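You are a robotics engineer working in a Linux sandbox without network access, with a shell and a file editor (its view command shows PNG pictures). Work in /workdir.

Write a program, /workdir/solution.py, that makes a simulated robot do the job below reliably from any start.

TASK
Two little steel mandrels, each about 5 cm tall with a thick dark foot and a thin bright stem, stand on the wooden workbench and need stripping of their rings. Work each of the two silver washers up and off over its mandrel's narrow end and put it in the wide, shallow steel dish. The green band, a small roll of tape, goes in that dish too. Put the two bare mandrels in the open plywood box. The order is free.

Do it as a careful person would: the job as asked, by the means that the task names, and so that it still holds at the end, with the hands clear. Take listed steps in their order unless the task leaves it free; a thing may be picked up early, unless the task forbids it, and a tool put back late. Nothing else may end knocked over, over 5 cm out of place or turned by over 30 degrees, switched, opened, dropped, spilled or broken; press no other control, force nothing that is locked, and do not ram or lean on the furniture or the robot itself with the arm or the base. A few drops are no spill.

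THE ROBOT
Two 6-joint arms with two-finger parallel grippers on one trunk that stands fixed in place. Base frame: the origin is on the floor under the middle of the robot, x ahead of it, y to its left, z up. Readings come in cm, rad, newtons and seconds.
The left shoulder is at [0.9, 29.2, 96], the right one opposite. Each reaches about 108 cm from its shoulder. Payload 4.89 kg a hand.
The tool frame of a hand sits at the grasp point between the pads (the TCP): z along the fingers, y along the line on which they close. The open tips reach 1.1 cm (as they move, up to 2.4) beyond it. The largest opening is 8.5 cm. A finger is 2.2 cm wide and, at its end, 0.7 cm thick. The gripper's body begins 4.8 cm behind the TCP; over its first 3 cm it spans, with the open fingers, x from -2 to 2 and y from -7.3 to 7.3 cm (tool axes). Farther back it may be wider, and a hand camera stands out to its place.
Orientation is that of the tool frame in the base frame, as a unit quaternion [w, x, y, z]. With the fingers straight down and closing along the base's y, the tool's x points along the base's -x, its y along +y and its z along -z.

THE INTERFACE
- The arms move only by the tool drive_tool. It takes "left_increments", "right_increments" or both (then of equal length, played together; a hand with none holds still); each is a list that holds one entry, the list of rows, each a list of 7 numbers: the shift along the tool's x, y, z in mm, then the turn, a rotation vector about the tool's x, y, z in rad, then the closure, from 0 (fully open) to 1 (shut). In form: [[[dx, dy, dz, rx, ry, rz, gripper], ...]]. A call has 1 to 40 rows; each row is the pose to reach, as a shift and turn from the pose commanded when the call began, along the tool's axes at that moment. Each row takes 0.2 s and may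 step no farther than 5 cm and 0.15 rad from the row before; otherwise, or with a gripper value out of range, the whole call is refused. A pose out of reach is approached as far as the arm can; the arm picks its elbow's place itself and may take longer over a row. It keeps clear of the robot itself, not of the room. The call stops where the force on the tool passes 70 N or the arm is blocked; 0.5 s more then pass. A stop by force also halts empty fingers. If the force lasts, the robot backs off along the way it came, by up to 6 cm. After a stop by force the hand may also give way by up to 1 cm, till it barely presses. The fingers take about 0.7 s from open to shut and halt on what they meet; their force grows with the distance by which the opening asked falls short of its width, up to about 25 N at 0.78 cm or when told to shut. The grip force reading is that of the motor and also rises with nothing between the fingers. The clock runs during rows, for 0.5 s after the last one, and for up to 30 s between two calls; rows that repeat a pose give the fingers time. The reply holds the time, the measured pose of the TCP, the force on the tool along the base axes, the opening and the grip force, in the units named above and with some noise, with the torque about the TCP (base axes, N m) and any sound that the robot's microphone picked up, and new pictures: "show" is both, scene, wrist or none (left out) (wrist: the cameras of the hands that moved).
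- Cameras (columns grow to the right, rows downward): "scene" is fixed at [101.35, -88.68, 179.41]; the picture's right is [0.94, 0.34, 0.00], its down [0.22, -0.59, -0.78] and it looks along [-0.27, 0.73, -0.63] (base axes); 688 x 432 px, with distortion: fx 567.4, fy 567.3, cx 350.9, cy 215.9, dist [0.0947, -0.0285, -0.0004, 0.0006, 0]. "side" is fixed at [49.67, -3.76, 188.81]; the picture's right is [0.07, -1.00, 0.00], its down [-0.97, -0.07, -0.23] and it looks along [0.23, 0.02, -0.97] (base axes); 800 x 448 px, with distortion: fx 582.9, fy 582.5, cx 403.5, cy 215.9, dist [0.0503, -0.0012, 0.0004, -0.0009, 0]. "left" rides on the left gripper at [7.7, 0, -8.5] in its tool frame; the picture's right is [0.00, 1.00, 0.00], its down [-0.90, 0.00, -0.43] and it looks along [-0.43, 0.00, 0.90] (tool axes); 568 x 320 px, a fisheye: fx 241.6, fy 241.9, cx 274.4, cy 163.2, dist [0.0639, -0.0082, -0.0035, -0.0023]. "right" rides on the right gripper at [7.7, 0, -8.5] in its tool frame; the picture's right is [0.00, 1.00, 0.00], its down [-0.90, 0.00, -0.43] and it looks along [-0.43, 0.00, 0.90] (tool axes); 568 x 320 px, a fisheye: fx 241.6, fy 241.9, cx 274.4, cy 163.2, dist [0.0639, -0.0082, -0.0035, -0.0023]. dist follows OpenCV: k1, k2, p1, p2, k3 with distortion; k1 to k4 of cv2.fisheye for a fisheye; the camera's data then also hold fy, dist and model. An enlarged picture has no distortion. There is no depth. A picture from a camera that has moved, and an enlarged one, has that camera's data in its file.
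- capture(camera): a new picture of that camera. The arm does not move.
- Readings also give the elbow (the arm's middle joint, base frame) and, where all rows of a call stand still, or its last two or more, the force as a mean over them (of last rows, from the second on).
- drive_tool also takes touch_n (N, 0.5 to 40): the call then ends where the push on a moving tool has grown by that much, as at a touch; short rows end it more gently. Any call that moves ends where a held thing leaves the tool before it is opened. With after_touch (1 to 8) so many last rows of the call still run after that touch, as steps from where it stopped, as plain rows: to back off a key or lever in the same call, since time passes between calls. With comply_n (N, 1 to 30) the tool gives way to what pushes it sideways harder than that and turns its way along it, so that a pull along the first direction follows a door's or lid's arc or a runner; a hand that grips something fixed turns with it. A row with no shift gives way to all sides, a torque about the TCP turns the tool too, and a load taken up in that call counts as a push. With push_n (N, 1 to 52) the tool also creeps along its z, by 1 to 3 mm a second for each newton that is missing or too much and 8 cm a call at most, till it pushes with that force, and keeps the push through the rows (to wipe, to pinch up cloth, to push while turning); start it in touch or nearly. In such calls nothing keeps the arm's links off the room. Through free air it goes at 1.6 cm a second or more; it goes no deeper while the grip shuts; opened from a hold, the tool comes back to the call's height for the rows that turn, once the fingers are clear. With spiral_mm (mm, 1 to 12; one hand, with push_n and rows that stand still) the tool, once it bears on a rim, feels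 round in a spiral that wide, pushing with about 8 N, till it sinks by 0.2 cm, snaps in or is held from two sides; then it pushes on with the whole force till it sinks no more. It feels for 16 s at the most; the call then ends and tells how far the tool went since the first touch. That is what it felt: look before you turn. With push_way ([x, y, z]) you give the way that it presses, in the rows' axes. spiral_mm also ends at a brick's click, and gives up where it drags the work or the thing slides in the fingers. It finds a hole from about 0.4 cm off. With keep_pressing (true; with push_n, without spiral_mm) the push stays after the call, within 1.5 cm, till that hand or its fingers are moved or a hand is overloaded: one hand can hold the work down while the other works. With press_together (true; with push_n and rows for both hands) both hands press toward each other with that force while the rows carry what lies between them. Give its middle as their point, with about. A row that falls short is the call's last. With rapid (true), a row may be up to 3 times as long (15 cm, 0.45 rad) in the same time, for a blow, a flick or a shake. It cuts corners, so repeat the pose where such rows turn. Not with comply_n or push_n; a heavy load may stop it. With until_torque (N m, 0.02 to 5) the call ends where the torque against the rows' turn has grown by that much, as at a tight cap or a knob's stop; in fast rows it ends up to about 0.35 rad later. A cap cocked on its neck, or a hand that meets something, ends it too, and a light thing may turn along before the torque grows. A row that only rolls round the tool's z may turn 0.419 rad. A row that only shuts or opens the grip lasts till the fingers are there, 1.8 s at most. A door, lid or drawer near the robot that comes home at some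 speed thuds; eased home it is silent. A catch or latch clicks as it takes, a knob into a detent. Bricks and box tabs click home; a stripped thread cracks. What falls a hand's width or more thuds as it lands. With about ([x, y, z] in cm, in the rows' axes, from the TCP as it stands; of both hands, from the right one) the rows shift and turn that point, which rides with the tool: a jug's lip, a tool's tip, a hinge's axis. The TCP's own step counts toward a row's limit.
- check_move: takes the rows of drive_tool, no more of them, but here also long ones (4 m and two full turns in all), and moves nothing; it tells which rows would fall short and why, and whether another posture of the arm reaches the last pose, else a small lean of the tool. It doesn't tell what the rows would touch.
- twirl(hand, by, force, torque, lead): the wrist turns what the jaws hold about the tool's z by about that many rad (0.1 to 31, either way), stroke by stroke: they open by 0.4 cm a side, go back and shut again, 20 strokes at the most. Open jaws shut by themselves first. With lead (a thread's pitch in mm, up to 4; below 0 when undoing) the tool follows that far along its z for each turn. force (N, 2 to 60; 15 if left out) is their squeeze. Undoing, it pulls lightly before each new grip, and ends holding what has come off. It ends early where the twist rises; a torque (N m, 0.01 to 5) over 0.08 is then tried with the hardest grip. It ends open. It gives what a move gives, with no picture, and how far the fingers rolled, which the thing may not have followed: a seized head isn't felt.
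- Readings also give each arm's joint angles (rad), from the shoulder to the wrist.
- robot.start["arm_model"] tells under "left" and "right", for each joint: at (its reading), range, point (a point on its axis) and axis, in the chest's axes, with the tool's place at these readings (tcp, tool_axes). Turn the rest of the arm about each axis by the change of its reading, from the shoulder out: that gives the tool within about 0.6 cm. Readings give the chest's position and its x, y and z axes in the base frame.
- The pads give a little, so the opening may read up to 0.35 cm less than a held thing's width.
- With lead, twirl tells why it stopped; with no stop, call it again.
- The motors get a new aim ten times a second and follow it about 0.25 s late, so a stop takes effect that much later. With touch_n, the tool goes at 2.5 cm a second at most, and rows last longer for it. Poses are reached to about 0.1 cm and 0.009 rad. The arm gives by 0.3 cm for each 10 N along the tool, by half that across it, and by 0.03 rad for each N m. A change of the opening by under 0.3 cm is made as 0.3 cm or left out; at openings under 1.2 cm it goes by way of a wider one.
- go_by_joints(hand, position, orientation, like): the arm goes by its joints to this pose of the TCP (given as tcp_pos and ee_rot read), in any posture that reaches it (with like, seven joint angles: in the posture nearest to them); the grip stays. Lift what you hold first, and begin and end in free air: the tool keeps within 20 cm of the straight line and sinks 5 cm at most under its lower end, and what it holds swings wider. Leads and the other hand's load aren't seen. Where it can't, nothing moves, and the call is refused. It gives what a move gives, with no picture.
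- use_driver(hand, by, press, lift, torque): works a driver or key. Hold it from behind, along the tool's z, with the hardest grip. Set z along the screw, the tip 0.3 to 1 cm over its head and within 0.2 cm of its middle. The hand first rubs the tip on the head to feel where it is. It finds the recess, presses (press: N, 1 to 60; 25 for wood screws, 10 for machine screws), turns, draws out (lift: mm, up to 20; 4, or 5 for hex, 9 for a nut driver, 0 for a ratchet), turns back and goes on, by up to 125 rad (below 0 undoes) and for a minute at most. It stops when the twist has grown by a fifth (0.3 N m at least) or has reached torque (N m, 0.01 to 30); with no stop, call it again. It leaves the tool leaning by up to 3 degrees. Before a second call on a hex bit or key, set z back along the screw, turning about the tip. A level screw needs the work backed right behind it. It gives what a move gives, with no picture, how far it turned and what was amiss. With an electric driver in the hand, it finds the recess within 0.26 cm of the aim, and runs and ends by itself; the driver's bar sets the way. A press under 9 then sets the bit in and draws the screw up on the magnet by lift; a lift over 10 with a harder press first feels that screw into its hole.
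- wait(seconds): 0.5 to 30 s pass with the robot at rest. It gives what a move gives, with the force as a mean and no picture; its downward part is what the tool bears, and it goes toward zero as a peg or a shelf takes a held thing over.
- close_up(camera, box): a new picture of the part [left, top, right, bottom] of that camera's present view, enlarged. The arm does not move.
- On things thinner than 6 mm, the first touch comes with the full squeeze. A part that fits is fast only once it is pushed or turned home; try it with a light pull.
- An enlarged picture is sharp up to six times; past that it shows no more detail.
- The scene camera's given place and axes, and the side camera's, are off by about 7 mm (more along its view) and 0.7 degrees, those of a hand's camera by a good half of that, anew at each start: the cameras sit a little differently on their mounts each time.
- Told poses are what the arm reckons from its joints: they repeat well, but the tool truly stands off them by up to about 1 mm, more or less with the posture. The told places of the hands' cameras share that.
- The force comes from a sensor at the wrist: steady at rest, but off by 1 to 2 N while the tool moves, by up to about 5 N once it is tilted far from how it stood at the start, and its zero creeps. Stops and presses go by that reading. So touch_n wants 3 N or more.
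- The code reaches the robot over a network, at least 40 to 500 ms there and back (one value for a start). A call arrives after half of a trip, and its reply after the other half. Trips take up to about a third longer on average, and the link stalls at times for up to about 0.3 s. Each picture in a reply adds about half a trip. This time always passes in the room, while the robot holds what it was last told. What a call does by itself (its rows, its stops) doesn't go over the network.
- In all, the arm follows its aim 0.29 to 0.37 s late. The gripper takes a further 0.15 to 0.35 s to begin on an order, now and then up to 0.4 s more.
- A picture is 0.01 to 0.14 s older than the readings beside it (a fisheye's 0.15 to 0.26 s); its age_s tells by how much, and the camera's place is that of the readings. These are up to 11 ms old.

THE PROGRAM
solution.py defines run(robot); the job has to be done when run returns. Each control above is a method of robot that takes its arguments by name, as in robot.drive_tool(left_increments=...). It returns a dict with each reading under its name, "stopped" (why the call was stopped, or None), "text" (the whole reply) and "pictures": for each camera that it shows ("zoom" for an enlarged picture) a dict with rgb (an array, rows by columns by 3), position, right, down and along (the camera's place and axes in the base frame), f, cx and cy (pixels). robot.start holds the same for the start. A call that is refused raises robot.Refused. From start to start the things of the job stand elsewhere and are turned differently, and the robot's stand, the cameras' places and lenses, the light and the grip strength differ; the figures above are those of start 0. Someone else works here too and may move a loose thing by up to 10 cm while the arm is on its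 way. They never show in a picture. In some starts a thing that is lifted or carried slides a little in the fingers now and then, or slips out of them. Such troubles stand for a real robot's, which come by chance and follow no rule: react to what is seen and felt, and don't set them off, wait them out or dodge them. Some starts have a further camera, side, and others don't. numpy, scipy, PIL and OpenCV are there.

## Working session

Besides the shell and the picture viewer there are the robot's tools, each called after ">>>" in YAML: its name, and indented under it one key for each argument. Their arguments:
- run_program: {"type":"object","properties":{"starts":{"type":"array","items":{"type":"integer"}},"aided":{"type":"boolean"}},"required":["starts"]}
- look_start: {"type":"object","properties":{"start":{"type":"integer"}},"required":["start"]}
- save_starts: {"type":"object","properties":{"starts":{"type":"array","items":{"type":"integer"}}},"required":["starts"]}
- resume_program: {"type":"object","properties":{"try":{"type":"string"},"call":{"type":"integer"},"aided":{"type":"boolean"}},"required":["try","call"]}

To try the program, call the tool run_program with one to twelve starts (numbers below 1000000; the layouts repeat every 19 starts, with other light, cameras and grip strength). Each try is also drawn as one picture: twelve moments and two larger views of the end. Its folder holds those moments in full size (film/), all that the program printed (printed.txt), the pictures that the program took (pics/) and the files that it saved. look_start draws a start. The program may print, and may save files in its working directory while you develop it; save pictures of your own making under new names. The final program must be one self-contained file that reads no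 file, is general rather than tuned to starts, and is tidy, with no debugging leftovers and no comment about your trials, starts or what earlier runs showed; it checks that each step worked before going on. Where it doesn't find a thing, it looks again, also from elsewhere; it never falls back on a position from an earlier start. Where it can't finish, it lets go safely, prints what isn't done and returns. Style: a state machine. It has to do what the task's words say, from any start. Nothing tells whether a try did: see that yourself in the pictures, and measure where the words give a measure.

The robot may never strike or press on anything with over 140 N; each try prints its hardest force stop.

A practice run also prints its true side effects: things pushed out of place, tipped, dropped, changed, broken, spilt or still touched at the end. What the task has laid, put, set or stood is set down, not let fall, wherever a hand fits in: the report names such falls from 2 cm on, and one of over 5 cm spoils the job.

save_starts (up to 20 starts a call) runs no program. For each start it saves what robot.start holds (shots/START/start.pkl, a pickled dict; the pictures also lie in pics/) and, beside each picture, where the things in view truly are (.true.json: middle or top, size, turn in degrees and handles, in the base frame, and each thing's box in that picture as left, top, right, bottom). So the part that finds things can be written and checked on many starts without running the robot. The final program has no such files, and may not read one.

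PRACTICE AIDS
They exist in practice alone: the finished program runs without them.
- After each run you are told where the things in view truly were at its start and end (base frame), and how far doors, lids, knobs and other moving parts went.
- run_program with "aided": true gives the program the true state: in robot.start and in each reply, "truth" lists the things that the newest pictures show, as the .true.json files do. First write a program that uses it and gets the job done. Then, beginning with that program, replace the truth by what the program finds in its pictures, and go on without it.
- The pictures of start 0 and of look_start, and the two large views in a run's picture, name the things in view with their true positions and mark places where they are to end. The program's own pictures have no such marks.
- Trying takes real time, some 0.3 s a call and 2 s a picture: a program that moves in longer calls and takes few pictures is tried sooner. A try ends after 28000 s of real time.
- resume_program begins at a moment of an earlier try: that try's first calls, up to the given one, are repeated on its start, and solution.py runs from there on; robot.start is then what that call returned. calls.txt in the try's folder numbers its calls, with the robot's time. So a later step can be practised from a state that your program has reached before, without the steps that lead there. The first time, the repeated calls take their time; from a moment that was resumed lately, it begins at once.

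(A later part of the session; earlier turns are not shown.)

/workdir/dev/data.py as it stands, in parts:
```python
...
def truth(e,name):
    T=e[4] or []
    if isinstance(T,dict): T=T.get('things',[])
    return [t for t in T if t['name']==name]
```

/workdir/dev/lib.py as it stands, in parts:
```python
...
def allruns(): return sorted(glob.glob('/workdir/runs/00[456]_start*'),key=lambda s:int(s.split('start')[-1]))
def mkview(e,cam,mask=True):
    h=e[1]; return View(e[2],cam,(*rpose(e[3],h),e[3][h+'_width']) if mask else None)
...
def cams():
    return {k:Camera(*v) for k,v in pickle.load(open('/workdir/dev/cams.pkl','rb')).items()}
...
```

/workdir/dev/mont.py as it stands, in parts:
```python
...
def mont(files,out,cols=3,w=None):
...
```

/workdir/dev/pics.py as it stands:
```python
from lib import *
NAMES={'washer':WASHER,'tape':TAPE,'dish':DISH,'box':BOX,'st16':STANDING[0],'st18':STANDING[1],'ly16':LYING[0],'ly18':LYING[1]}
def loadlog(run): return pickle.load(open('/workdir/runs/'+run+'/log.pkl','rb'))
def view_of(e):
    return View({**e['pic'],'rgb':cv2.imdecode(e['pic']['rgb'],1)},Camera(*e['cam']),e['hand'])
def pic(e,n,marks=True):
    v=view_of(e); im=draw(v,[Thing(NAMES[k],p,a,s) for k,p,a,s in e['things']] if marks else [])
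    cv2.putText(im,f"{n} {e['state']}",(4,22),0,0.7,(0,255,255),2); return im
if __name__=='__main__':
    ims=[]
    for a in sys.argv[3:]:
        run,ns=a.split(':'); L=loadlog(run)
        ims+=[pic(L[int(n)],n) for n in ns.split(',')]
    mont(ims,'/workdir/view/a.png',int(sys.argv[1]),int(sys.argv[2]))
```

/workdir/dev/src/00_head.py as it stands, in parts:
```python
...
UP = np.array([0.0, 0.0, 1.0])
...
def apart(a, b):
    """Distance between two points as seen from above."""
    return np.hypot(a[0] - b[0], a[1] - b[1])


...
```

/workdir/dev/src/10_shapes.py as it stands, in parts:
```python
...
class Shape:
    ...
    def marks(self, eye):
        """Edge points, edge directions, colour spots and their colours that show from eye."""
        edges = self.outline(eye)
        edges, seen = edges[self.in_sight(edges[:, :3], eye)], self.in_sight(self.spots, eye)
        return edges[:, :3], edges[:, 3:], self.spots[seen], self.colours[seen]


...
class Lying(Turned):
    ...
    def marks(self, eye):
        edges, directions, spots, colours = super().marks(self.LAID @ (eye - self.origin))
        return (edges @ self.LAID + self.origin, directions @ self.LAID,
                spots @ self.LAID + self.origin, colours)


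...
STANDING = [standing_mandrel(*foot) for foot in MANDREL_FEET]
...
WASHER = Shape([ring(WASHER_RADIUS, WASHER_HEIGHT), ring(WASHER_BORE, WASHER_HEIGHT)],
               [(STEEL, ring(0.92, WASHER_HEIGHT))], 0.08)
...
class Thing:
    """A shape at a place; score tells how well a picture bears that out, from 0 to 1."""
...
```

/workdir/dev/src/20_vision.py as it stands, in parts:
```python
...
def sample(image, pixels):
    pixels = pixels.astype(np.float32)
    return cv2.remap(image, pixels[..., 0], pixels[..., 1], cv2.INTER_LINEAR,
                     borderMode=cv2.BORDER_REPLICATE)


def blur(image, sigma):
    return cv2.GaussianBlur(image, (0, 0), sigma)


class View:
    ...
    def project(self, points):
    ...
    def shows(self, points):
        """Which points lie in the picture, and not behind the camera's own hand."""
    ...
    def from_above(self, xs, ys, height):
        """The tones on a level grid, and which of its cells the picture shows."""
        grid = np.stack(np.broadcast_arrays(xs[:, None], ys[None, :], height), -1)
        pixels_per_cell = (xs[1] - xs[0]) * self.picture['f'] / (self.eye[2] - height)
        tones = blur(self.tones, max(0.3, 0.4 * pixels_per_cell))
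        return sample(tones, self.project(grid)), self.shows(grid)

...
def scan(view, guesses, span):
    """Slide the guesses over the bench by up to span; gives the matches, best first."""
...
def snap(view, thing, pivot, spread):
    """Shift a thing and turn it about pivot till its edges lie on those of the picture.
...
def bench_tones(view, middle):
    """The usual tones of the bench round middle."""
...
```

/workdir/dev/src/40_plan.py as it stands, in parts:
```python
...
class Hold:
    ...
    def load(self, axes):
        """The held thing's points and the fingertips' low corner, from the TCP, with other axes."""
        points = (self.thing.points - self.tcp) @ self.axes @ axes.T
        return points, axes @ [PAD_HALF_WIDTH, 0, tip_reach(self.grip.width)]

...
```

View /workdir/runs/007_start16/film.png

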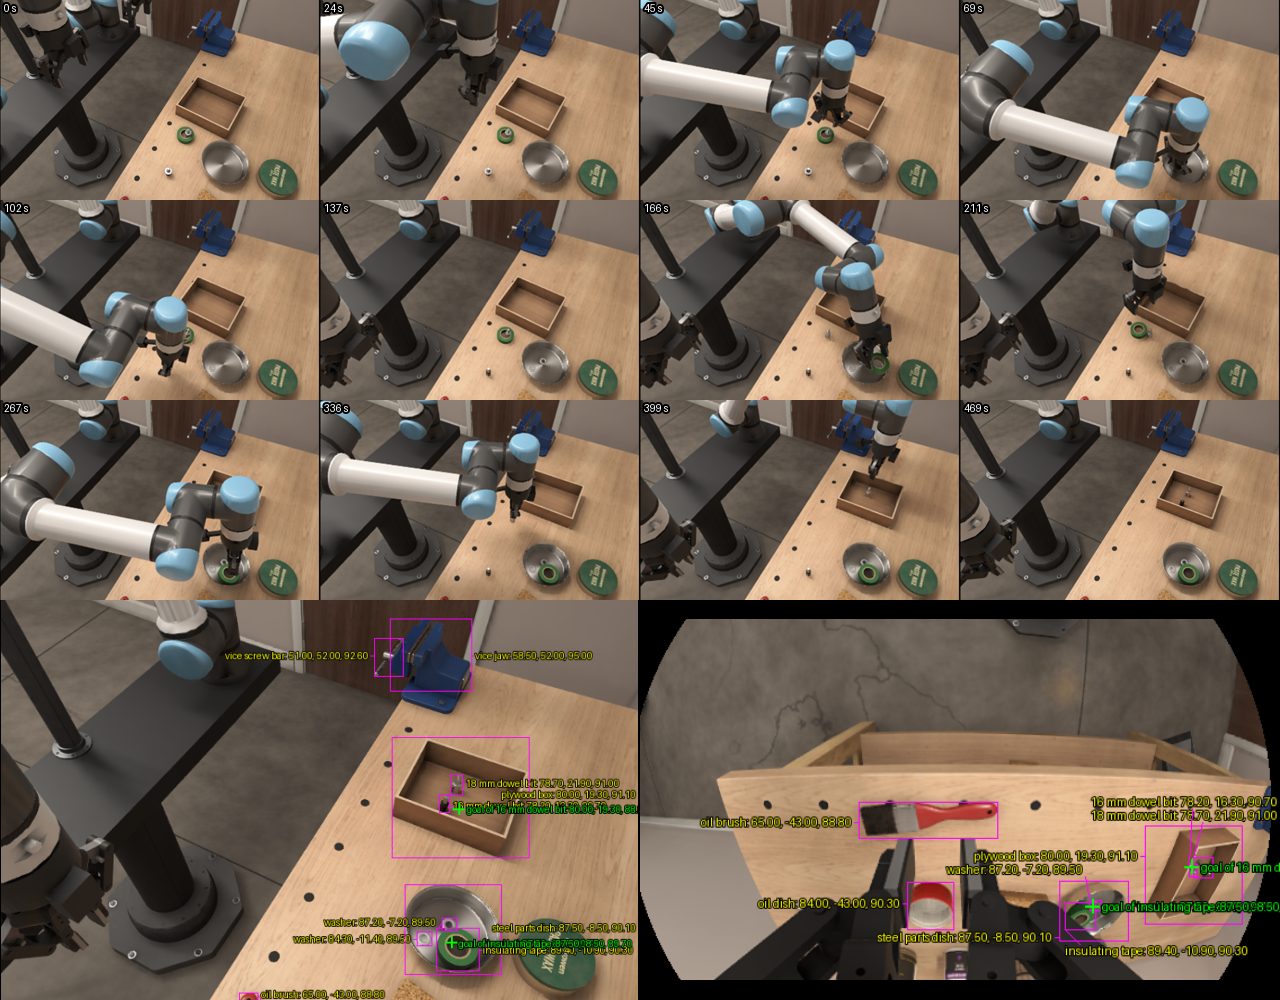

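```bash
cd /workdir && awk '/t 25[0-9]\./{f=1} f' runs/007_start16/dbg.txt | grep -v '^  cpu' | cut -c1-150 | head -100
```

```text
    drive right 15  [88.94 -9.96 99.56] [-0.34  0.17] w 5.24/6.19 [-1.3, -0.7, -0.4]  t 251.7
      pic 43 guess 0.42 ('dish', [87.28, -8.42, 89.1], 0.04, 0.46)
   find steel dish pic 43 [86.91 -7.77 91.2 ] 1 1 -> 1 cpu 0.0
    drive right 7  [ 88.67 -10.85  97.96] [0.24 0.17] w 5.24/6.19 [-1.7, -0.5, -0.7]  t 254.5
  landing 6.48 [ 88.83 -10.83  90.45] [ 88.61 -10.86  93.2 ] [0.25 0.17]
LOWER roll of tape
    drive right 10 {'touch_n': 5} [ 88.64 -10.86  94.39] [0.25 0.18] w 5.24/6.19 [-1.5, -1.3, -0.4]  t 257.5
    drive right 18 {'touch_n': 4} [ 88.6  -10.8   93.41] [0.25 0.17] w 5.24/6.19 [-2.8, 1.5, 0.4]  t 261.2
RELEASE roll of tape
    drive right 5  [ 88.58 -10.78  93.42] [0.25 0.17] w 7.64/7.64 [-2.4, 0.5, -0.8]  t 263.6
    drive right 13  [ 88.56 -10.91 101.93] [0.25 0.17] w 7.64/7.67 [-1.1, -1.0, -0.9]  t 267.1
CHECK roll of tape
      pic 45 guess 0.76 ('tape', [89.03, -10.99, 89.75], -0.3, 0.82)
   find roll of tape pic 44 [ 88.83 -10.83  91.45] 4 1 -> 1 cpu 0.2
CHOOSE roll of tape
SEARCH mandrel
    drive right 6  [ 82.02 -12.36 111.93] [0.22 0.35] w 7.64/7.67 [-2.0, -1.0, -1.4]  t 270.1
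      pic 47 guess 0.37 ('ly18', [84.03, -2.83, 90.66], -2.59, 0.35)
      pic 48 guess 0.42 ('ly16', [87.01, -14.58, 89.77], 2.94, 0.41)
      pic 49 guess 0.32 ('ly16', [90.27, -2.89, 90.11], -0.29, 0.31)
      pic 50 guess 0.31 ('ly18', [83.34, -11.06, 91.02], 1.05, 0.3)
      pic 51 guess 0.34 ('ly18', [84.1, -13.55, 89.73], 2.64, 0.32)
   find mandrel pic 46 [ 88.83 -10.83  91.2 ] 15 2 -> 0 cpu 3.9
    drive right 6  [ 74.99 -10.01 118.66] [0.26 0.01] w 7.64/7.67 [-0.7, -0.3, -0.5]  t 278.4
      pic 53 guess 0.51 ('st18', [63.48, -12.98, 86.71], 0.04, 0.48)
      pic 54 guess 0.77 ('st16', [71.75, -19.1, 88.1], -0.09, 0.73)
   find mandrel pic 52 [ 75.  -10.   91.2] 28 2 -> 2 cpu 4.9
CHOOSE mandrel
APPROACH mandrel
    drive right 10  [ 63.18 -13.12 100.15] [0.27 0.  ] w 2.28/2.29 [-0.2, 0.2, 0.5]  t 289.1
   find mandrel pic 55 [ 63.48 -12.98  89.26] 3 1 -> 0 cpu 0.4
  hold right [ 63.23 -13.07  92.2 ] [0.27 0.  ] 0.88
SEARCH mandrel
    drive right 5  [ 65.44 -12.42 108.66] [ 0.26 -0.01] w 2.28/2.29 [-0.8, -0.5, -0.7]  t 291.8
      pic 57 guess 0.41 ('st16', [62.61, -13.16, 89.73], -0.01, 0.41)
      pic 58 guess 0.50 ('st18', [72.33, -2.75, 87.88], 0.15, 0.53)
   find mandrel pic 56 [ 63.48 -12.98  91.2 ] 15 1 -> 1 cpu 3.2
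CHOOSE mandrel
APPROACH mandrel
    drive right 10  [ 72.66  -2.52 100.17] [1.12 0.  ] w 2.28/2.29 [-0.8, 0.1, -0.1]  t 301.1
      pic 60 guess 0.62 ('st18', [72.46, -2.68, 88.23], -0.01, 0.69)
   find mandrel pic 59 [72.33 -2.75 90.43] 3 1 -> 1 cpu 0.4
  hold right [72.44 -2.72 93.73] [1.12 0.  ] 0.88
GRASP mandrel
    drive right 3  [ 72.42  -2.75 100.17] [ 1.12 -0.  ] w 2.28/2.29 [-0.7, 0.4, -0.1]  t 305.6
    drive right 14 {'touch_n': 5} [72.4  -2.66 94.48] [ 1.12 -0.01] w 2.28/2.29 [-0.8, -0.1, 0.4]  t 309.3
    drive right 8 {'touch_n': 4} [72.43 -2.72 93.78] [1.12 0.  ] w 2.28/2.29 [-0.1, 0.3, 0.4]  t 311.8
    drive right 5  [72.43 -2.73 93.77] [1.12 0.  ] w 0.00/0.88 [-0.3, 0.2, 0.5]  t 314.2
LIFT mandrel
    drive right 10 {'touch_n': 12} [72.44 -2.7  96.77] [1.12 0.  ] w 0.00/0.88 [-0.6, -0.3, -0.7]  t 317.1
CARRY mandrel
    drive right 9  [ 72.41  -2.76 102.16] [1.12 0.01] w 0.00/0.88 [-0.5, 0.3, -0.8]  t 319.9
    drive right 9  [ 71.95  10.89 102.17] [0.54 0.  ] w 0.00/0.88 [-0.4, -0.2, -0.2]  t 322.6
   find plywood box pic 61 [74.54 10.62 92.21] 1 1 -> 0 cpu 0.0
      pic 61 guess 0.48 ('box', [79.87, 19.31, 87.85], 0.03, 0.56)
      pic 61 guess 0.49 ('box', [78.02, 20.97, 88.25], 1.6, 0.51)
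      pic 61 guess 0.44 ('box', [70.57, 18.16, 88.74], 0.0, 0.39)
      pic 61 guess 0.46 ('box', [68.99, 20.67, 89.47], 1.57, 0.42)
   find plywood box pic 61 [74.54 10.62 92.21] 14 1 -> 0 cpu 1.7
    drive right 7  [ 71.68   9.06 114.11] [0.51 0.17] w 0.00/0.88 [-2.2, 0.0, -1.5]  t 327.1
   find plywood box pic 62 [74.54 10.62 92.21] 1 1 -> 0 cpu 0.0
      pic 63 guess 0.93 ('box', [79.71, 18.75, 88.54], 0.02, 0.93)
   find plywood box pic 62 [74.54 10.62 92.21] 14 1 -> 1 cpu 1.0
  landing 0.24 [72.02 10.87 89.56] [71.99 10.86 94.92] [0.54 0.  ]
SET_ASIDE mandrel
    drive right 3  [ 71.69   9.05 114.11] [0.51 0.17] w 0.00/0.88 [-2.0, -0.2, -1.2]  t 330.3
    drive right 6  [ 73.45   0.6  110.74] [0.4  0.01] w 0.00/0.88 [-0.3, 0.3, -0.4]  t 332.4
    drive right 8  [71.87 -0.02 99.92] [0.4 0. ] w 0.00/0.88 [-0.5, 0.1, 0.0]  t 335.6
  landing 0.0 [72.   0.  89.2] [71.98 -0.01 94.56] [0.4 0. ]
LOWER mandrel
    drive right 11 {'touch_n': 5} [71.97  0.04 95.8 ] [ 0.4  -0.01] w 0.00/0.88 [-0.5, -0.4, -0.3]  t 338.7
    drive right 19 {'touch_n': 4} [71.98 -0.01 93.77] [ 0.4 -0. ] w 0.00/0.88 [-0.7, 0.0, 0.2]  t 343.6
RELEASE mandrel
    drive right 5  [71.98 -0.01 93.76] [ 0.4 -0. ] w 2.28/2.24 [-0.7, 0.0, 0.0]  t 345.9
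    drive right 13  [ 71.97  -0.02 102.44] [ 0.4 -0. ] w 2.28/2.24 [-0.6, -0.1, -1.0]  t 349.6
CHECK mandrel
      pic 66 guess 0.64 ('st18', [71.95, -0.04, 88.17], -0.01, 0.67)
   find mandrel pic 65 [72.   0.  90.2] 4 1 -> 1 cpu 0.5
CHOOSE mandrel
APPROACH mandrel
    drive right 18  [ 52.11 -40.14 118.98] [0.01 0.  ] w 2.28/2.24 [-0.2, 0.1, -0.2]  t 356.5
    drive left 19  [ 71.84  -0.1  100.1 ] [-0.4 -0. ] w 2.28/2.31 [0.4, 1.4, -0.3]  t 361.2
      pic 68 guess 0.55 ('st18', [72.0, 0.16, 88.13], -0.04, 0.68)
   find mandrel pic 67 [71.95 -0.04 90.72] 3 1 -> 1 cpu 0.4
  hold left [72.03  0.13 93.63] [-0.4  0. ] 0.88
GRASP mandrel
    drive left 3  [ 72.04   0.14 100.1 ] [-0.4 -0. ] w 2.28/2.31 [-0.1, -0.2, -0.3]  t 365.0
    drive left 14 {'touch_n': 5} [72.03  0.09 94.49] [-0.4 -0. ] w 2.28/2.31 [0.3, 0.4, 0.2]  t 368.7
    drive left 8 {'touch_n': 4} [71.97  0.15 93.62] [-0.4 -0. ] w 2.28/2.31 [0.6, 0.5, 0.2]  t 371.2
    drive left 5  [71.97  0.15 93.63] [-0.4 -0. ] w 0.00/0.88 [0.4, 0.5, 0.2]  t 373.7
LIFT mandrel
    drive left 10 {'touch_n': 12} [72.    0.2  96.59] [-0.4 -0. ] w 0.00/0.88 [0.4, 0.7, -1.8]  t 376.7
CARRY mandrel
    drive left 9  [ 72.01   0.18 101.91] [-0.4 -0. ] w 0.00/0.88 [0.2, 1.1, -0.9]  t 379.7
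    drive left 13  [ 78.65  20.24 101.89] [-0.1 -0. ] w 0.00/0.88 [0.5, 0.2, -0.7]  t 383.2
      pic 69 guess 0.62 ('box', [79.73, 19.36, 88.25], 0.0, 0.85)
   find plywood box pic 69 [79.71 18.75 91.69] 1 1 -> 1 cpu 0.2
    drive left 3  [ 78.59  22.01 101.39] [-0.1  0. ] w 0.00/0.88 [0.4, -0.3, -1.0]  t 385.5
  landing 0.16 [78.58 22.04 88.75] [78.6  22.03 94.11] [-0.1  0. ]
LOWER mandrel
```

```bash
cd /workdir/dev && cat > t7.py <<'E'
from pics import *
ims=[]
for run in ('007_start0','007_start4','007_start16'):
    L=loadlog(run); full=[e for e in L if e['pic'].get('model')=='fisheye']
    vs=[view_of(e) for e in full[:5]]; views=[vs[1],vs[3]]
    xs, ys = (np.arange(-30, 30, 0.15) + value for value in (72,0))
    (a,sa),(b,sb)=(v.from_above(xs,ys,88.) for v in views)
    n=lambda t:(np.tanh(20*(blur(t[...,0],1.5)-blur(t[...,0],6)))*127+128).astype(np.uint8)
    ims.append(np.dstack([n(a)*sa,n(a)*sa,n(b)*sb]))
    for nm,(s1,s2,g) in dict(a=(1,4,20),b=(1,4,3),c=(0.5,1.5,20),d=(0.5,1.5,60)).items():
        out=[]
        for h in np.arange(86.5,90,0.25):
            xs, ys = (np.arange(-30, 30, 0.25) + value for value in (72,0))
            (a,sa),(b,sb)=(v.from_above(xs,ys,h) for v in views)
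            a,b=(np.tanh(g*(blur(t[...,0],s1)-blur(t[...,0],s2))) for t in (a,b)); m=sa&sb
            out.append((a*b)[m].sum()/np.sqrt((a*a)[m].sum()*(b*b)[m].sum()))
        print(run,nm,np.array(out),86.5+0.25*np.argmax(out))
mont(ims,'../view/a.png',3,500)
E
python t7.py
```

```text
007_start0 a [0.54 0.58 0.61 0.66 0.69 0.73 0.75 0.76 0.75 0.73 0.7  0.67 0.64 0.6 ] 88.25
007_start0 b [0.47 0.52 0.58 0.63 0.69 0.73 0.77 0.78 0.75 0.72 0.68 0.63 0.59 0.54] 88.25
007_start0 c [0.33 0.36 0.39 0.44 0.5  0.55 0.6  0.63 0.6  0.55 0.49 0.44 0.42 0.41] 88.25
007_start0 d [0.32 0.34 0.37 0.42 0.47 0.52 0.57 0.58 0.55 0.51 0.45 0.41 0.38 0.37] 88.25
007_start4 a [0.48 0.51 0.54 0.58 0.61 0.63 0.64 0.64 0.64 0.62 0.59 0.57 0.54 0.52] 88.25
007_start4 b [0.5  0.55 0.6  0.64 0.68 0.7  0.71 0.71 0.69 0.66 0.62 0.59 0.55 0.52] 88.0
007_start4 c [0.23 0.25 0.29 0.33 0.36 0.38 0.39 0.38 0.36 0.32 0.29 0.26 0.24 0.24] 88.0
007_start4 d [0.17 0.18 0.21 0.25 0.28 0.3  0.31 0.29 0.27 0.24 0.21 0.19 0.17 0.16] 88.0
007_start16 a [0.32 0.35 0.39 0.44 0.48 0.53 0.56 0.59 0.61 0.62 0.63 0.63 0.62 0.59] 89.25
007_start16 b [0.24 0.28 0.32 0.38 0.43 0.49 0.54 0.57 0.6  0.62 0.62 0.62 0.6  0.56] 89.0
007_start16 c [0.25 0.25 0.27 0.3  0.36 0.4  0.42 0.43 0.43 0.43 0.42 0.43 0.42 0.38] 88.5
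007_start16 d [0.23 0.24 0.26 0.29 0.34 0.38 0.4  0.41 0.4  0.39 0.37 0.36 0.35 0.32] 88.25
```

View /workdir/view/a.png

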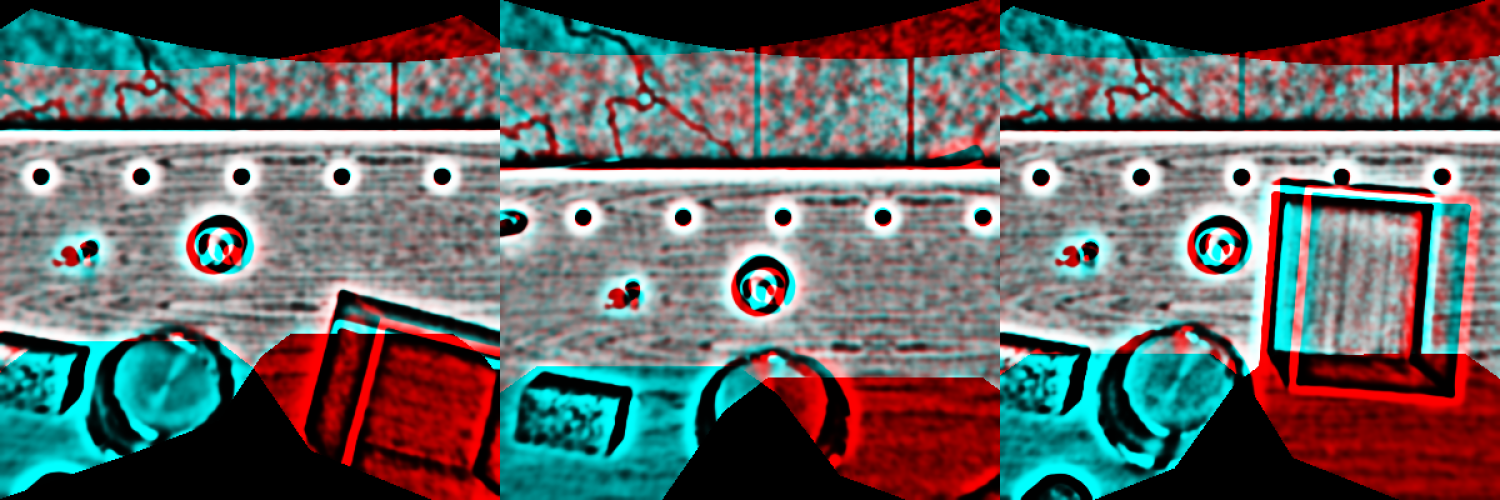

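```bash
cd /workdir/dev && cat > t7.py <<'E'
from pics import *
C=cams(); pairs=[]
for run in ('007_start0','007_start4','007_start16'):
    L=loadlog(run); full=[e for e in L if e['pic'].get('model')=='fisheye']
    vs=[view_of(e) for e in full[:5]]; pairs.append((run,[vs[1],vs[3]]))
for r in allruns():
    L=load(r); S=[e for e in L if e[0] in('survey','survey4')]
    if len(S)==2: pairs.append((r[-11:],[mkview(e,C[r,e[1]]) for e in S]))
print(len(pairs),[v.eye for v in pairs[5][1]])
xs, ys = (np.arange(-30, 30, 0.25) + value for value in (72,0)); H=np.arange(85,91.01,0.125); R=[]
for run,views in pairs:
    out=[]
    for h in H:
        (a,sa),(b,sb)=(v.from_above(xs,ys,h) for v in views); m=sa&sb; o=[]
        for s1,s2,g in ((0.5,1.5,60),(0.5,1.5,200),(0.7,2,100)):
            A,B=(np.tanh(g*(blur(t[...,0],s1)-blur(t[...,0],s2))) for t in (a,b)); o.append((A*B)[m].sum()/(m.sum()+2000))
        A,B=(np.tanh(100*np.gradient(blur(t[...,0],0.7),axis=1)) for t in (a,b)); o.append((A*B)[m].sum()/(m.sum()+2000))
        out.append(o)
    out=np.array(out); sharp=out[6:-6]-(out[:-12]+out[12:])/2
    R.append(np.r_[H[out.argmax(0)],H[6:-6][sharp.argmax(0)]]-88); print(run,R[-1])
print(np.mean(R,0),np.std(R,0),abs(np.array(R)).max(0))
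E
python t7.py
```

```text
33 [array([ 60.87,  -7.96, 122.  ]), array([ 64.06,   7.92, 123.13])]
007_start0 [0.25 0.12 0.12 0.12 0.25 0.12 0.12 0.12]
007_start4 [ 0.    0.    0.   -0.12  0.    0.    0.   -0.12]
007_start16 [ 0.25  0.    0.25  0.   -0.12  0.    0.12  0.  ]
/004_start1 [0.12 0.   0.12 0.38 0.   0.   0.   0.25]
/004_start2 [-0.25 -0.25 -0.12  0.12 -0.25 -0.12 -0.12  0.12]
/004_start3 [-0.12 -0.25 -0.12  0.12  0.    0.   -0.12  0.  ]
/004_start4 [-0.62 -0.88 -0.62 -0.12 -0.12 -0.25 -0.25 -0.12]
/004_start5 [0.   0.   0.   0.25 0.   0.   0.   0.12]
/004_start6 [0.38 0.38 0.38 0.38 0.38 0.38 0.38 0.25]
/004_start7 [-0.38 -0.5  -0.38  0.25 -0.38 -0.25 -0.25  0.12]
/004_start8 [0.25 0.25 0.25 0.12 0.   0.12 0.12 0.12]
/004_start9 [-0.12 -0.12  0.    0.25  0.    0.    0.    0.25]
004_start10 [0.   0.   0.   0.12 0.   0.12 0.   0.12]
005_start11 [ 0.5   0.62  0.5   0.12  0.12  0.38  0.25 -0.12]
005_start12 [0.12 0.12 0.12 0.12 0.12 0.12 0.12 0.12]
005_start13 [0.   0.   0.   0.12 0.   0.   0.   0.12]
005_start14 [-0.62 -0.62 -0.5  -0.12 -0.5  -0.5  -0.5  -0.12]
005_start15 [-0.25 -0.25 -0.12  0.25 -0.25 -0.25 -0.12  0.  ]
005_start16 [-0.25 -0.38 -0.25  0.   -0.38 -0.25 -0.25  0.  ]
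005_start17 [-0.25 -0.25 -0.25 -0.25 -0.25 -0.25 -0.25 -0.25]
005_start18 [-0.12 -0.12 -0.12  0.   -0.25 -0.12 -0.12 -0.12]
005_start19 [0.12 0.   0.12 0.25 0.12 0.   0.12 0.25]
005_start20 [0.   0.12 0.12 0.5  0.   0.12 0.   0.38]
005_start21 [0. 0. 0. 0. 0. 0. 0. 0.]
005_start22 [-0.12 -0.25  0.    0.25  0.    0.    0.    0.12]
006_start23 [0.5  0.62 0.38 0.12 0.   0.62 0.25 0.12]
006_start24 [ 0.    0.12  0.12  0.12 -0.12  0.   -0.12  0.12]
006_start25 [0.   0.   0.   0.75 0.   0.   0.   0.62]
006_start26 [-0.38 -0.5  -0.38  0.   -0.38 -0.5  -0.25 -0.12]
006_start27 [-0.38 -1.5  -0.5  -0.12 -0.25 -0.25 -0.25 -0.12]
006_start28 [ 0.    0.12  0.12  0.12  0.    0.   -0.12  0.  ]
006_start29 [-0.12 -0.12  0.    0.12 -0.12 -0.12  0.    0.12]
006_start30 [ 0.12  0.25  0.25  0.25  0.12  0.12  0.12 -0.12]
[-0.04 -0.1  -0.02  0.14 -0.07 -0.02 -0.03  0.07] [0.27 0.4  0.26 0.19 0.19 0.22 0.18 0.17] [0.62 1.5  0.62 0.75 0.5  0.62 0.5  0.62]
```

```bash
cd /workdir/dev && cat > t8.py <<'E'
from pics import *
for r in allruns():
    L=load(r); o=''
    for nm in ('plywood box','steel parts dish','insulating tape','16 mm dowel bit','18 mm dowel bit'):
        last=None
        for e in L:
            t=truth(e,nm)
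            if t:
                c=np.array(t[0]['centre'])
                if last is not None and apart(c,last)>1 and nm in('plywood box','steel parts dish'): o+=f' {nm} moved {last}->{c} at {e[0]} t={e[3]["t"]};'
                last=c
    if o: print(r[-11:],o)
print([e[0] for e in load('/workdir/runs/005_start16')])
E
python t8.py
```

```text
['fing8', 'fing8', 'fing4', 'park', 'fing4', 'survey', 'tile', 'tile', 'hover washer0', 'hover washer0z', 'near washer0', 'near washer0z', 'lifted washer0', 'lifted washer0z', 'over steel parts dish', 'over steel parts dishz', 'placed washer0', 'placed washer0z', 'hover washer1', 'hover washer1z', 'near washer1', 'near washer1z', 'lifted washer1', 'lifted washer1z', 'over steel parts dish', 'over steel parts dishz', 'placed washer1', 'placed washer1z', 'survey', 'hover 18 mm dowel bit', 'hover 18 mm dowel bitz', 'near 18 mm dowel bit', 'near 18 mm dowel bitz', 'lifted 18 mm dowel bit', 'lifted 18 mm dowel bitz', 'over plywood box', 'over plywood boxz', 'placed 18 mm dowel bit', 'placed 18 mm dowel bitz', 'hover 16 mm dowel bit', 'hover 16 mm dowel bitz', 'near 16 mm dowel bit', 'near 16 mm dowel bitz', 'lifted 16 mm dowel bit', 'lifted 16 mm dowel bitz', 'over plywood box', 'over plywood boxz', 'placed 16 mm dowel bit', 'placed 16 mm dowel bitz', 'hover insulating tape', 'hover insulating tapez', 'near insulating tape', 'near insulating tapez', 'lifted insulating tape', 'lifted insulating tapez', 'over steel parts dish', 'over steel parts dishz', 'placed insulating tape', 'placed insulating tapez', 'end']
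```

```bash
cd /workdir/dev && python pics.py 3 560 007_start16:52,56,59,61,62,53 && grep -n "drive_tool\|capture" ../runs/007_start16/calls.txt | sed -n '1,3p'; cat ../runs/007_start16/printed.txt
```

```text
1:1 2.4 s drive_tool
2:2 5.2 s drive_tool
3:3 5.4 s capture
['search', 'miss carry steel dish', 'miss carry steel dish', 'miss carry steel dish', 'miss carry steel dish', 'miss carry steel dish', 'miss carry steel dish', 'set_aside', 'lower/roll of tape: the thing slipped out of the fingers', 'search', 'search', 'miss approach mandrel', 'search', 'miss carry plywood box', 'miss carry plywood box', 'miss carry plywood box', 'set_aside'] Done: the washers and the tape are in the dish, and the mand
```

View /workdir/view/a.png

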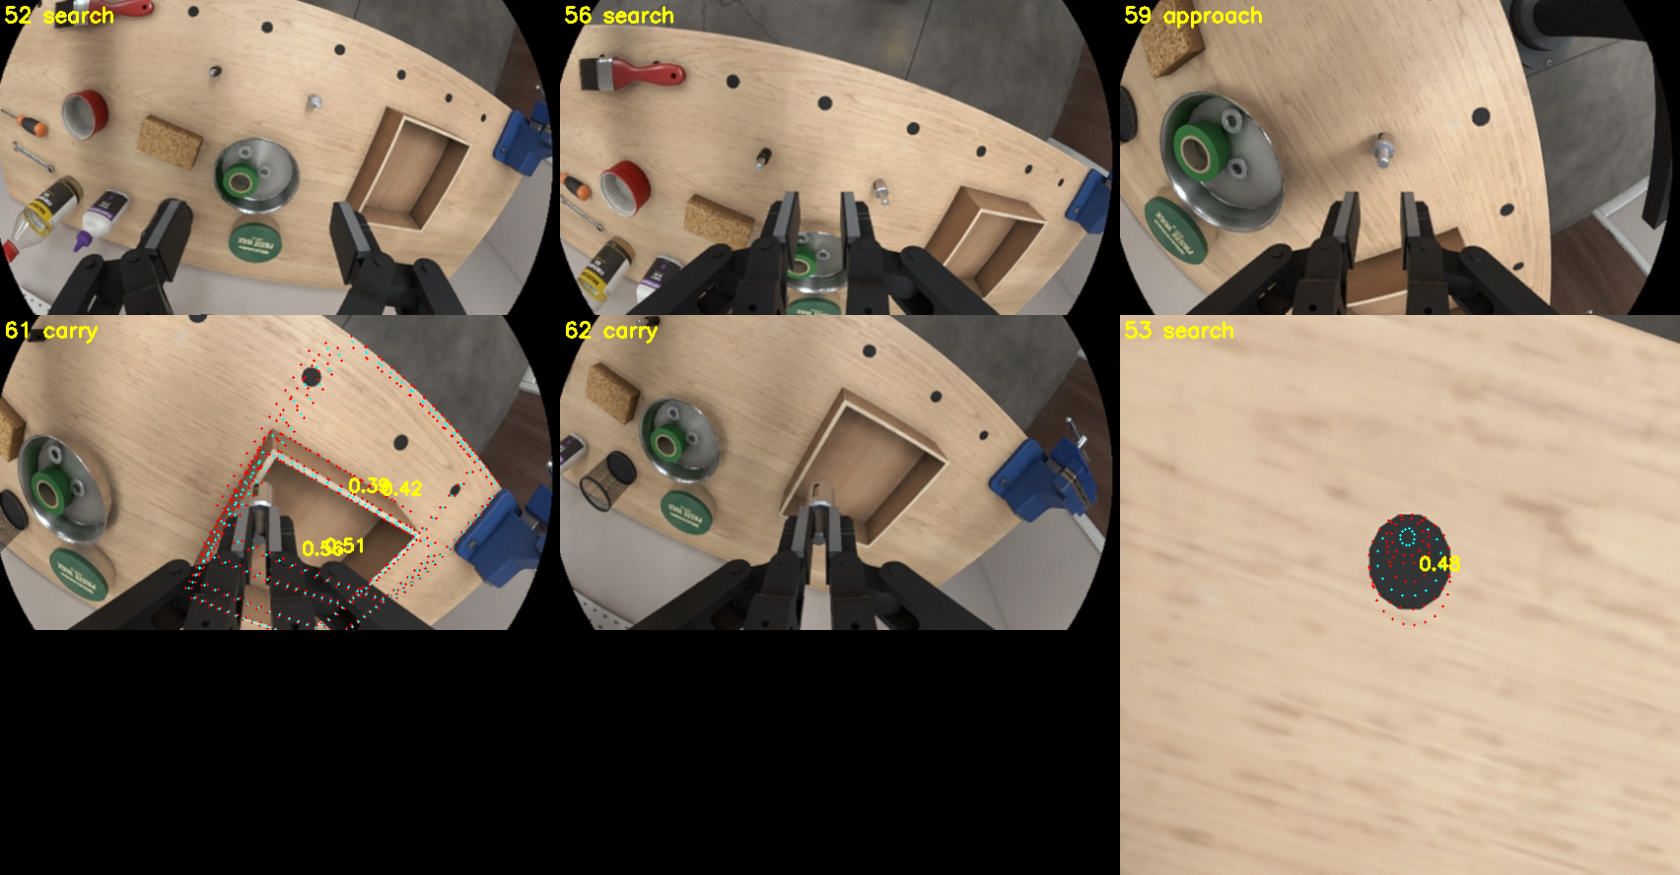

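```bash
cd /workdir/dev && cat > t9.py <<'E'
from pics import *
C=cams(); S={}
for r in allruns():
    L=load(r); W={}
    for e in L:
        if e[0] in('survey','survey4') and e[1] not in W:
            W[e[1]]=bench_tones(mkview(e,C[r,e[1]]),np.array([72,0,88.]))
    for e in L:
        if not e[0].endswith('z') or e[0].startswith(('near','lifted','over')) or e[1] not in W: continue
        v=mkview(e,C[r,e[1]]); v.camera.wood=W[e[1]]
        for t in (e[4] or []):
            if t['name'] not in e[0] and not (t['name']=='washer' and 'washer' in e[0]): continue
            c=np.array(t['centre'],float)
            if t['name']=='washer' and t['tilt']<5: th=Thing(WASHER,c-UP*0.13); nm='washer'
            elif 'dowel' in t['name']:
                k=int('18' in t['name']); rr=0.8+0.1*k
                if t['tilt']<5: th=Thing(STANDING[k],c-UP*2.75*rr); nm='st%d'%k
                else: continue
            else: continue
            if not v.shows(th.points).all(): continue
            th=scan(v,[th],0.5)[0]; th=snap(v,th,th.middle,np.array([1, 1, 0.4, 0.01, 0.01, 0.2]))
            _,_,sp,co=th.marks(v.eye); T=sample(blur(v.tones,1),v.project(sp)[None])[0]-v.camera.wood
            parts=[slice(None)] if nm=='washer' else [slice(0,12),slice(12,None)]
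            for i,p in enumerate(parts): S.setdefault((nm,i,e[0].split()[0]),[]).append(np.r_[np.median(T[p],0),np.percentile(T[p][:,0],20)])
for k in sorted(S): a=np.array(S[k]); print(k,len(a),'light',np.percentile(a[:,0],[0,10,50,100]),'low',np.percentile(a[:,3],[0,10]),'warm',np.percentile(a[:,1],[0,50,100]))
v=view_of(loadlog('007_start16')[53]); print(v.tones[250:290,270:290].mean((0,1))-v.camera.wood, v.tones.shape)
E
python t9.py
```

```text
('st0', 0, 'hover') 31 light [-0.66 -0.53 -0.42 -0.24] low [-0.66 -0.54] warm [-0.37 -0.32 -0.22]
('st0', 0, 'lost') 2 light [-0.51 -0.51 -0.5  -0.49] low [-0.51 -0.51] warm [-0.32 -0.32 -0.32]
('st0', 0, 'placed') 21 light [-0.54 -0.45 -0.36 -0.24] low [-0.54 -0.46] warm [-0.34 -0.31 -0.23]
('st0', 0, 'survey') 8 light [-0.51 -0.48 -0.4  -0.33] low [-0.52 -0.48] warm [-0.35 -0.33 -0.33]
('st0', 0, 'survey2') 8 light [-0.52 -0.48 -0.41 -0.39] low [-0.52 -0.49] warm [-0.35 -0.34 -0.33]
('st0', 0, 'survey3') 7 light [-0.52 -0.5  -0.46 -0.28] low [-0.52 -0.5 ] warm [-0.37 -0.35 -0.33]
('st0', 0, 'survey4') 7 light [-0.58 -0.57 -0.46 -0.24] low [-0.59 -0.58] warm [-0.34 -0.32 -0.31]
('st0', 1, 'hover') 31 light [-2.1  -1.97 -1.83 -1.45] low [-2.18 -2.03] warm [-0.27 -0.19 -0.1 ]
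('st0', 1, 'lost') 2 light [-1.92 -1.92 -1.92 -1.92] low [-1.96 -1.96] warm [-0.22 -0.22 -0.21]
('st0', 1, 'placed') 21 light [-1.93 -1.8  -1.71 -1.54] low [-2.01 -1.93] warm [-0.23 -0.19 -0.09]
('st0', 1, 'survey') 8 light [-0.63 -0.61 -0.55 -0.5 ] low [-1.68 -1.68] warm [-0.35 -0.34 -0.32]
('st0', 1, 'survey2') 8 light [-1.88 -1.82 -1.69 -1.56] low [-1.91 -1.86] warm [-0.28 -0.24 -0.22]
('st0', 1, 'survey3') 7 light [-1.87 -1.76 -1.61 -1.33] low [-1.97 -1.85] warm [-0.3  -0.27 -0.19]
('st0', 1, 'survey4') 7 light [-1.88 -1.83 -1.71 -1.49] low [-2.08 -2.07] warm [-0.24 -0.21 -0.2 ]
('st1', 0, 'hover') 29 light [-0.6  -0.55 -0.44 -0.12] low [-0.61 -0.55] warm [-0.37 -0.32 -0.23]
('st1', 0, 'lost') 1 light [-0.34 -0.34 -0.34 -0.34] low [-0.35 -0.35] warm [-0.33 -0.33 -0.33]
('st1', 0, 'placed') 22 light [-0.57 -0.5  -0.43 -0.27] low [-0.58 -0.51] warm [-0.34 -0.31 -0.23]
('st1', 0, 'survey') 8 light [-0.39 -0.35 -0.22 -0.17] low [-0.39 -0.35] warm [-0.37 -0.37 -0.34]
('st1', 0, 'survey2') 8 light [-0.37 -0.28 -0.22 -0.11] low [-0.38 -0.29] warm [-0.38 -0.37 -0.35]
('st1', 0, 'survey3') 5 light [-0.43 -0.38 -0.3   0.25] low [-0.44 -0.39] warm [-0.41 -0.37 -0.34]
('st1', 0, 'survey4') 3 light [-0.57 -0.55 -0.44 -0.36] low [-0.58 -0.55] warm [-0.34 -0.33 -0.33]
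('st1', 1, 'hover') 29 light [-0.64 -0.59 -0.48 -0.09] low [-0.76 -0.71] warm [-0.38 -0.32 -0.23]
('st1', 1, 'lost') 1 light [-0.39 -0.39 -0.39 -0.39] low [-0.41 -0.41] warm [-0.35 -0.35 -0.35]
('st1', 1, 'placed') 22 light [-0.6  -0.48 -0.4  -0.23] low [-0.75 -0.61] warm [-0.35 -0.32 -0.23]
('st1', 1, 'survey') 8 light [-0.37 -0.35 -0.23 -0.17] low [-0.43 -0.43] warm [-0.37 -0.36 -0.35]
('st1', 1, 'survey2') 8 light [-0.38 -0.28 -0.2  -0.07] low [-0.53 -0.41] warm [-0.38 -0.37 -0.36]
('st1', 1, 'survey3') 5 light [-0.49 -0.42 -0.27  0.26] low [-0.52 -0.48] warm [-0.39 -0.37 -0.35]
('st1', 1, 'survey4') 3 light [-0.54 -0.51 -0.37 -0.35] low [-0.59 -0.57] warm [-0.36 -0.35 -0.35]
('washer', 0, 'hover') 59 light [-0.53 -0.4  -0.3  -0.15] low [-0.63 -0.44] warm [-0.35 -0.33 -0.29]
('washer', 0, 'placed') 44 light [-0.51 -0.39 -0.32 -0.19] low [-0.54 -0.42] warm [-0.35 -0.34 -0.3 ]
('washer', 0, 'survey') 16 light [-0.53 -0.47 -0.35 -0.1 ] low [-0.55 -0.5 ] warm [-0.35 -0.33 -0.31]
('washer', 0, 'survey2') 13 light [-0.7  -0.55 -0.39  0.21] low [-0.71 -0.56] warm [-0.39 -0.31 -0.29]
('washer', 0, 'survey3') 15 light [-0.61 -0.55 -0.34  0.08] low [-0.65 -0.56] warm [-0.38 -0.32 -0.3 ]
('washer', 0, 'survey4') 15 light [-0.59 -0.54 -0.37  0.2 ] low [-0.61 -0.55] warm [-0.37 -0.31 -0.17]
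[-1.11 -0.37 -0.01] (568, 568, 3)
```

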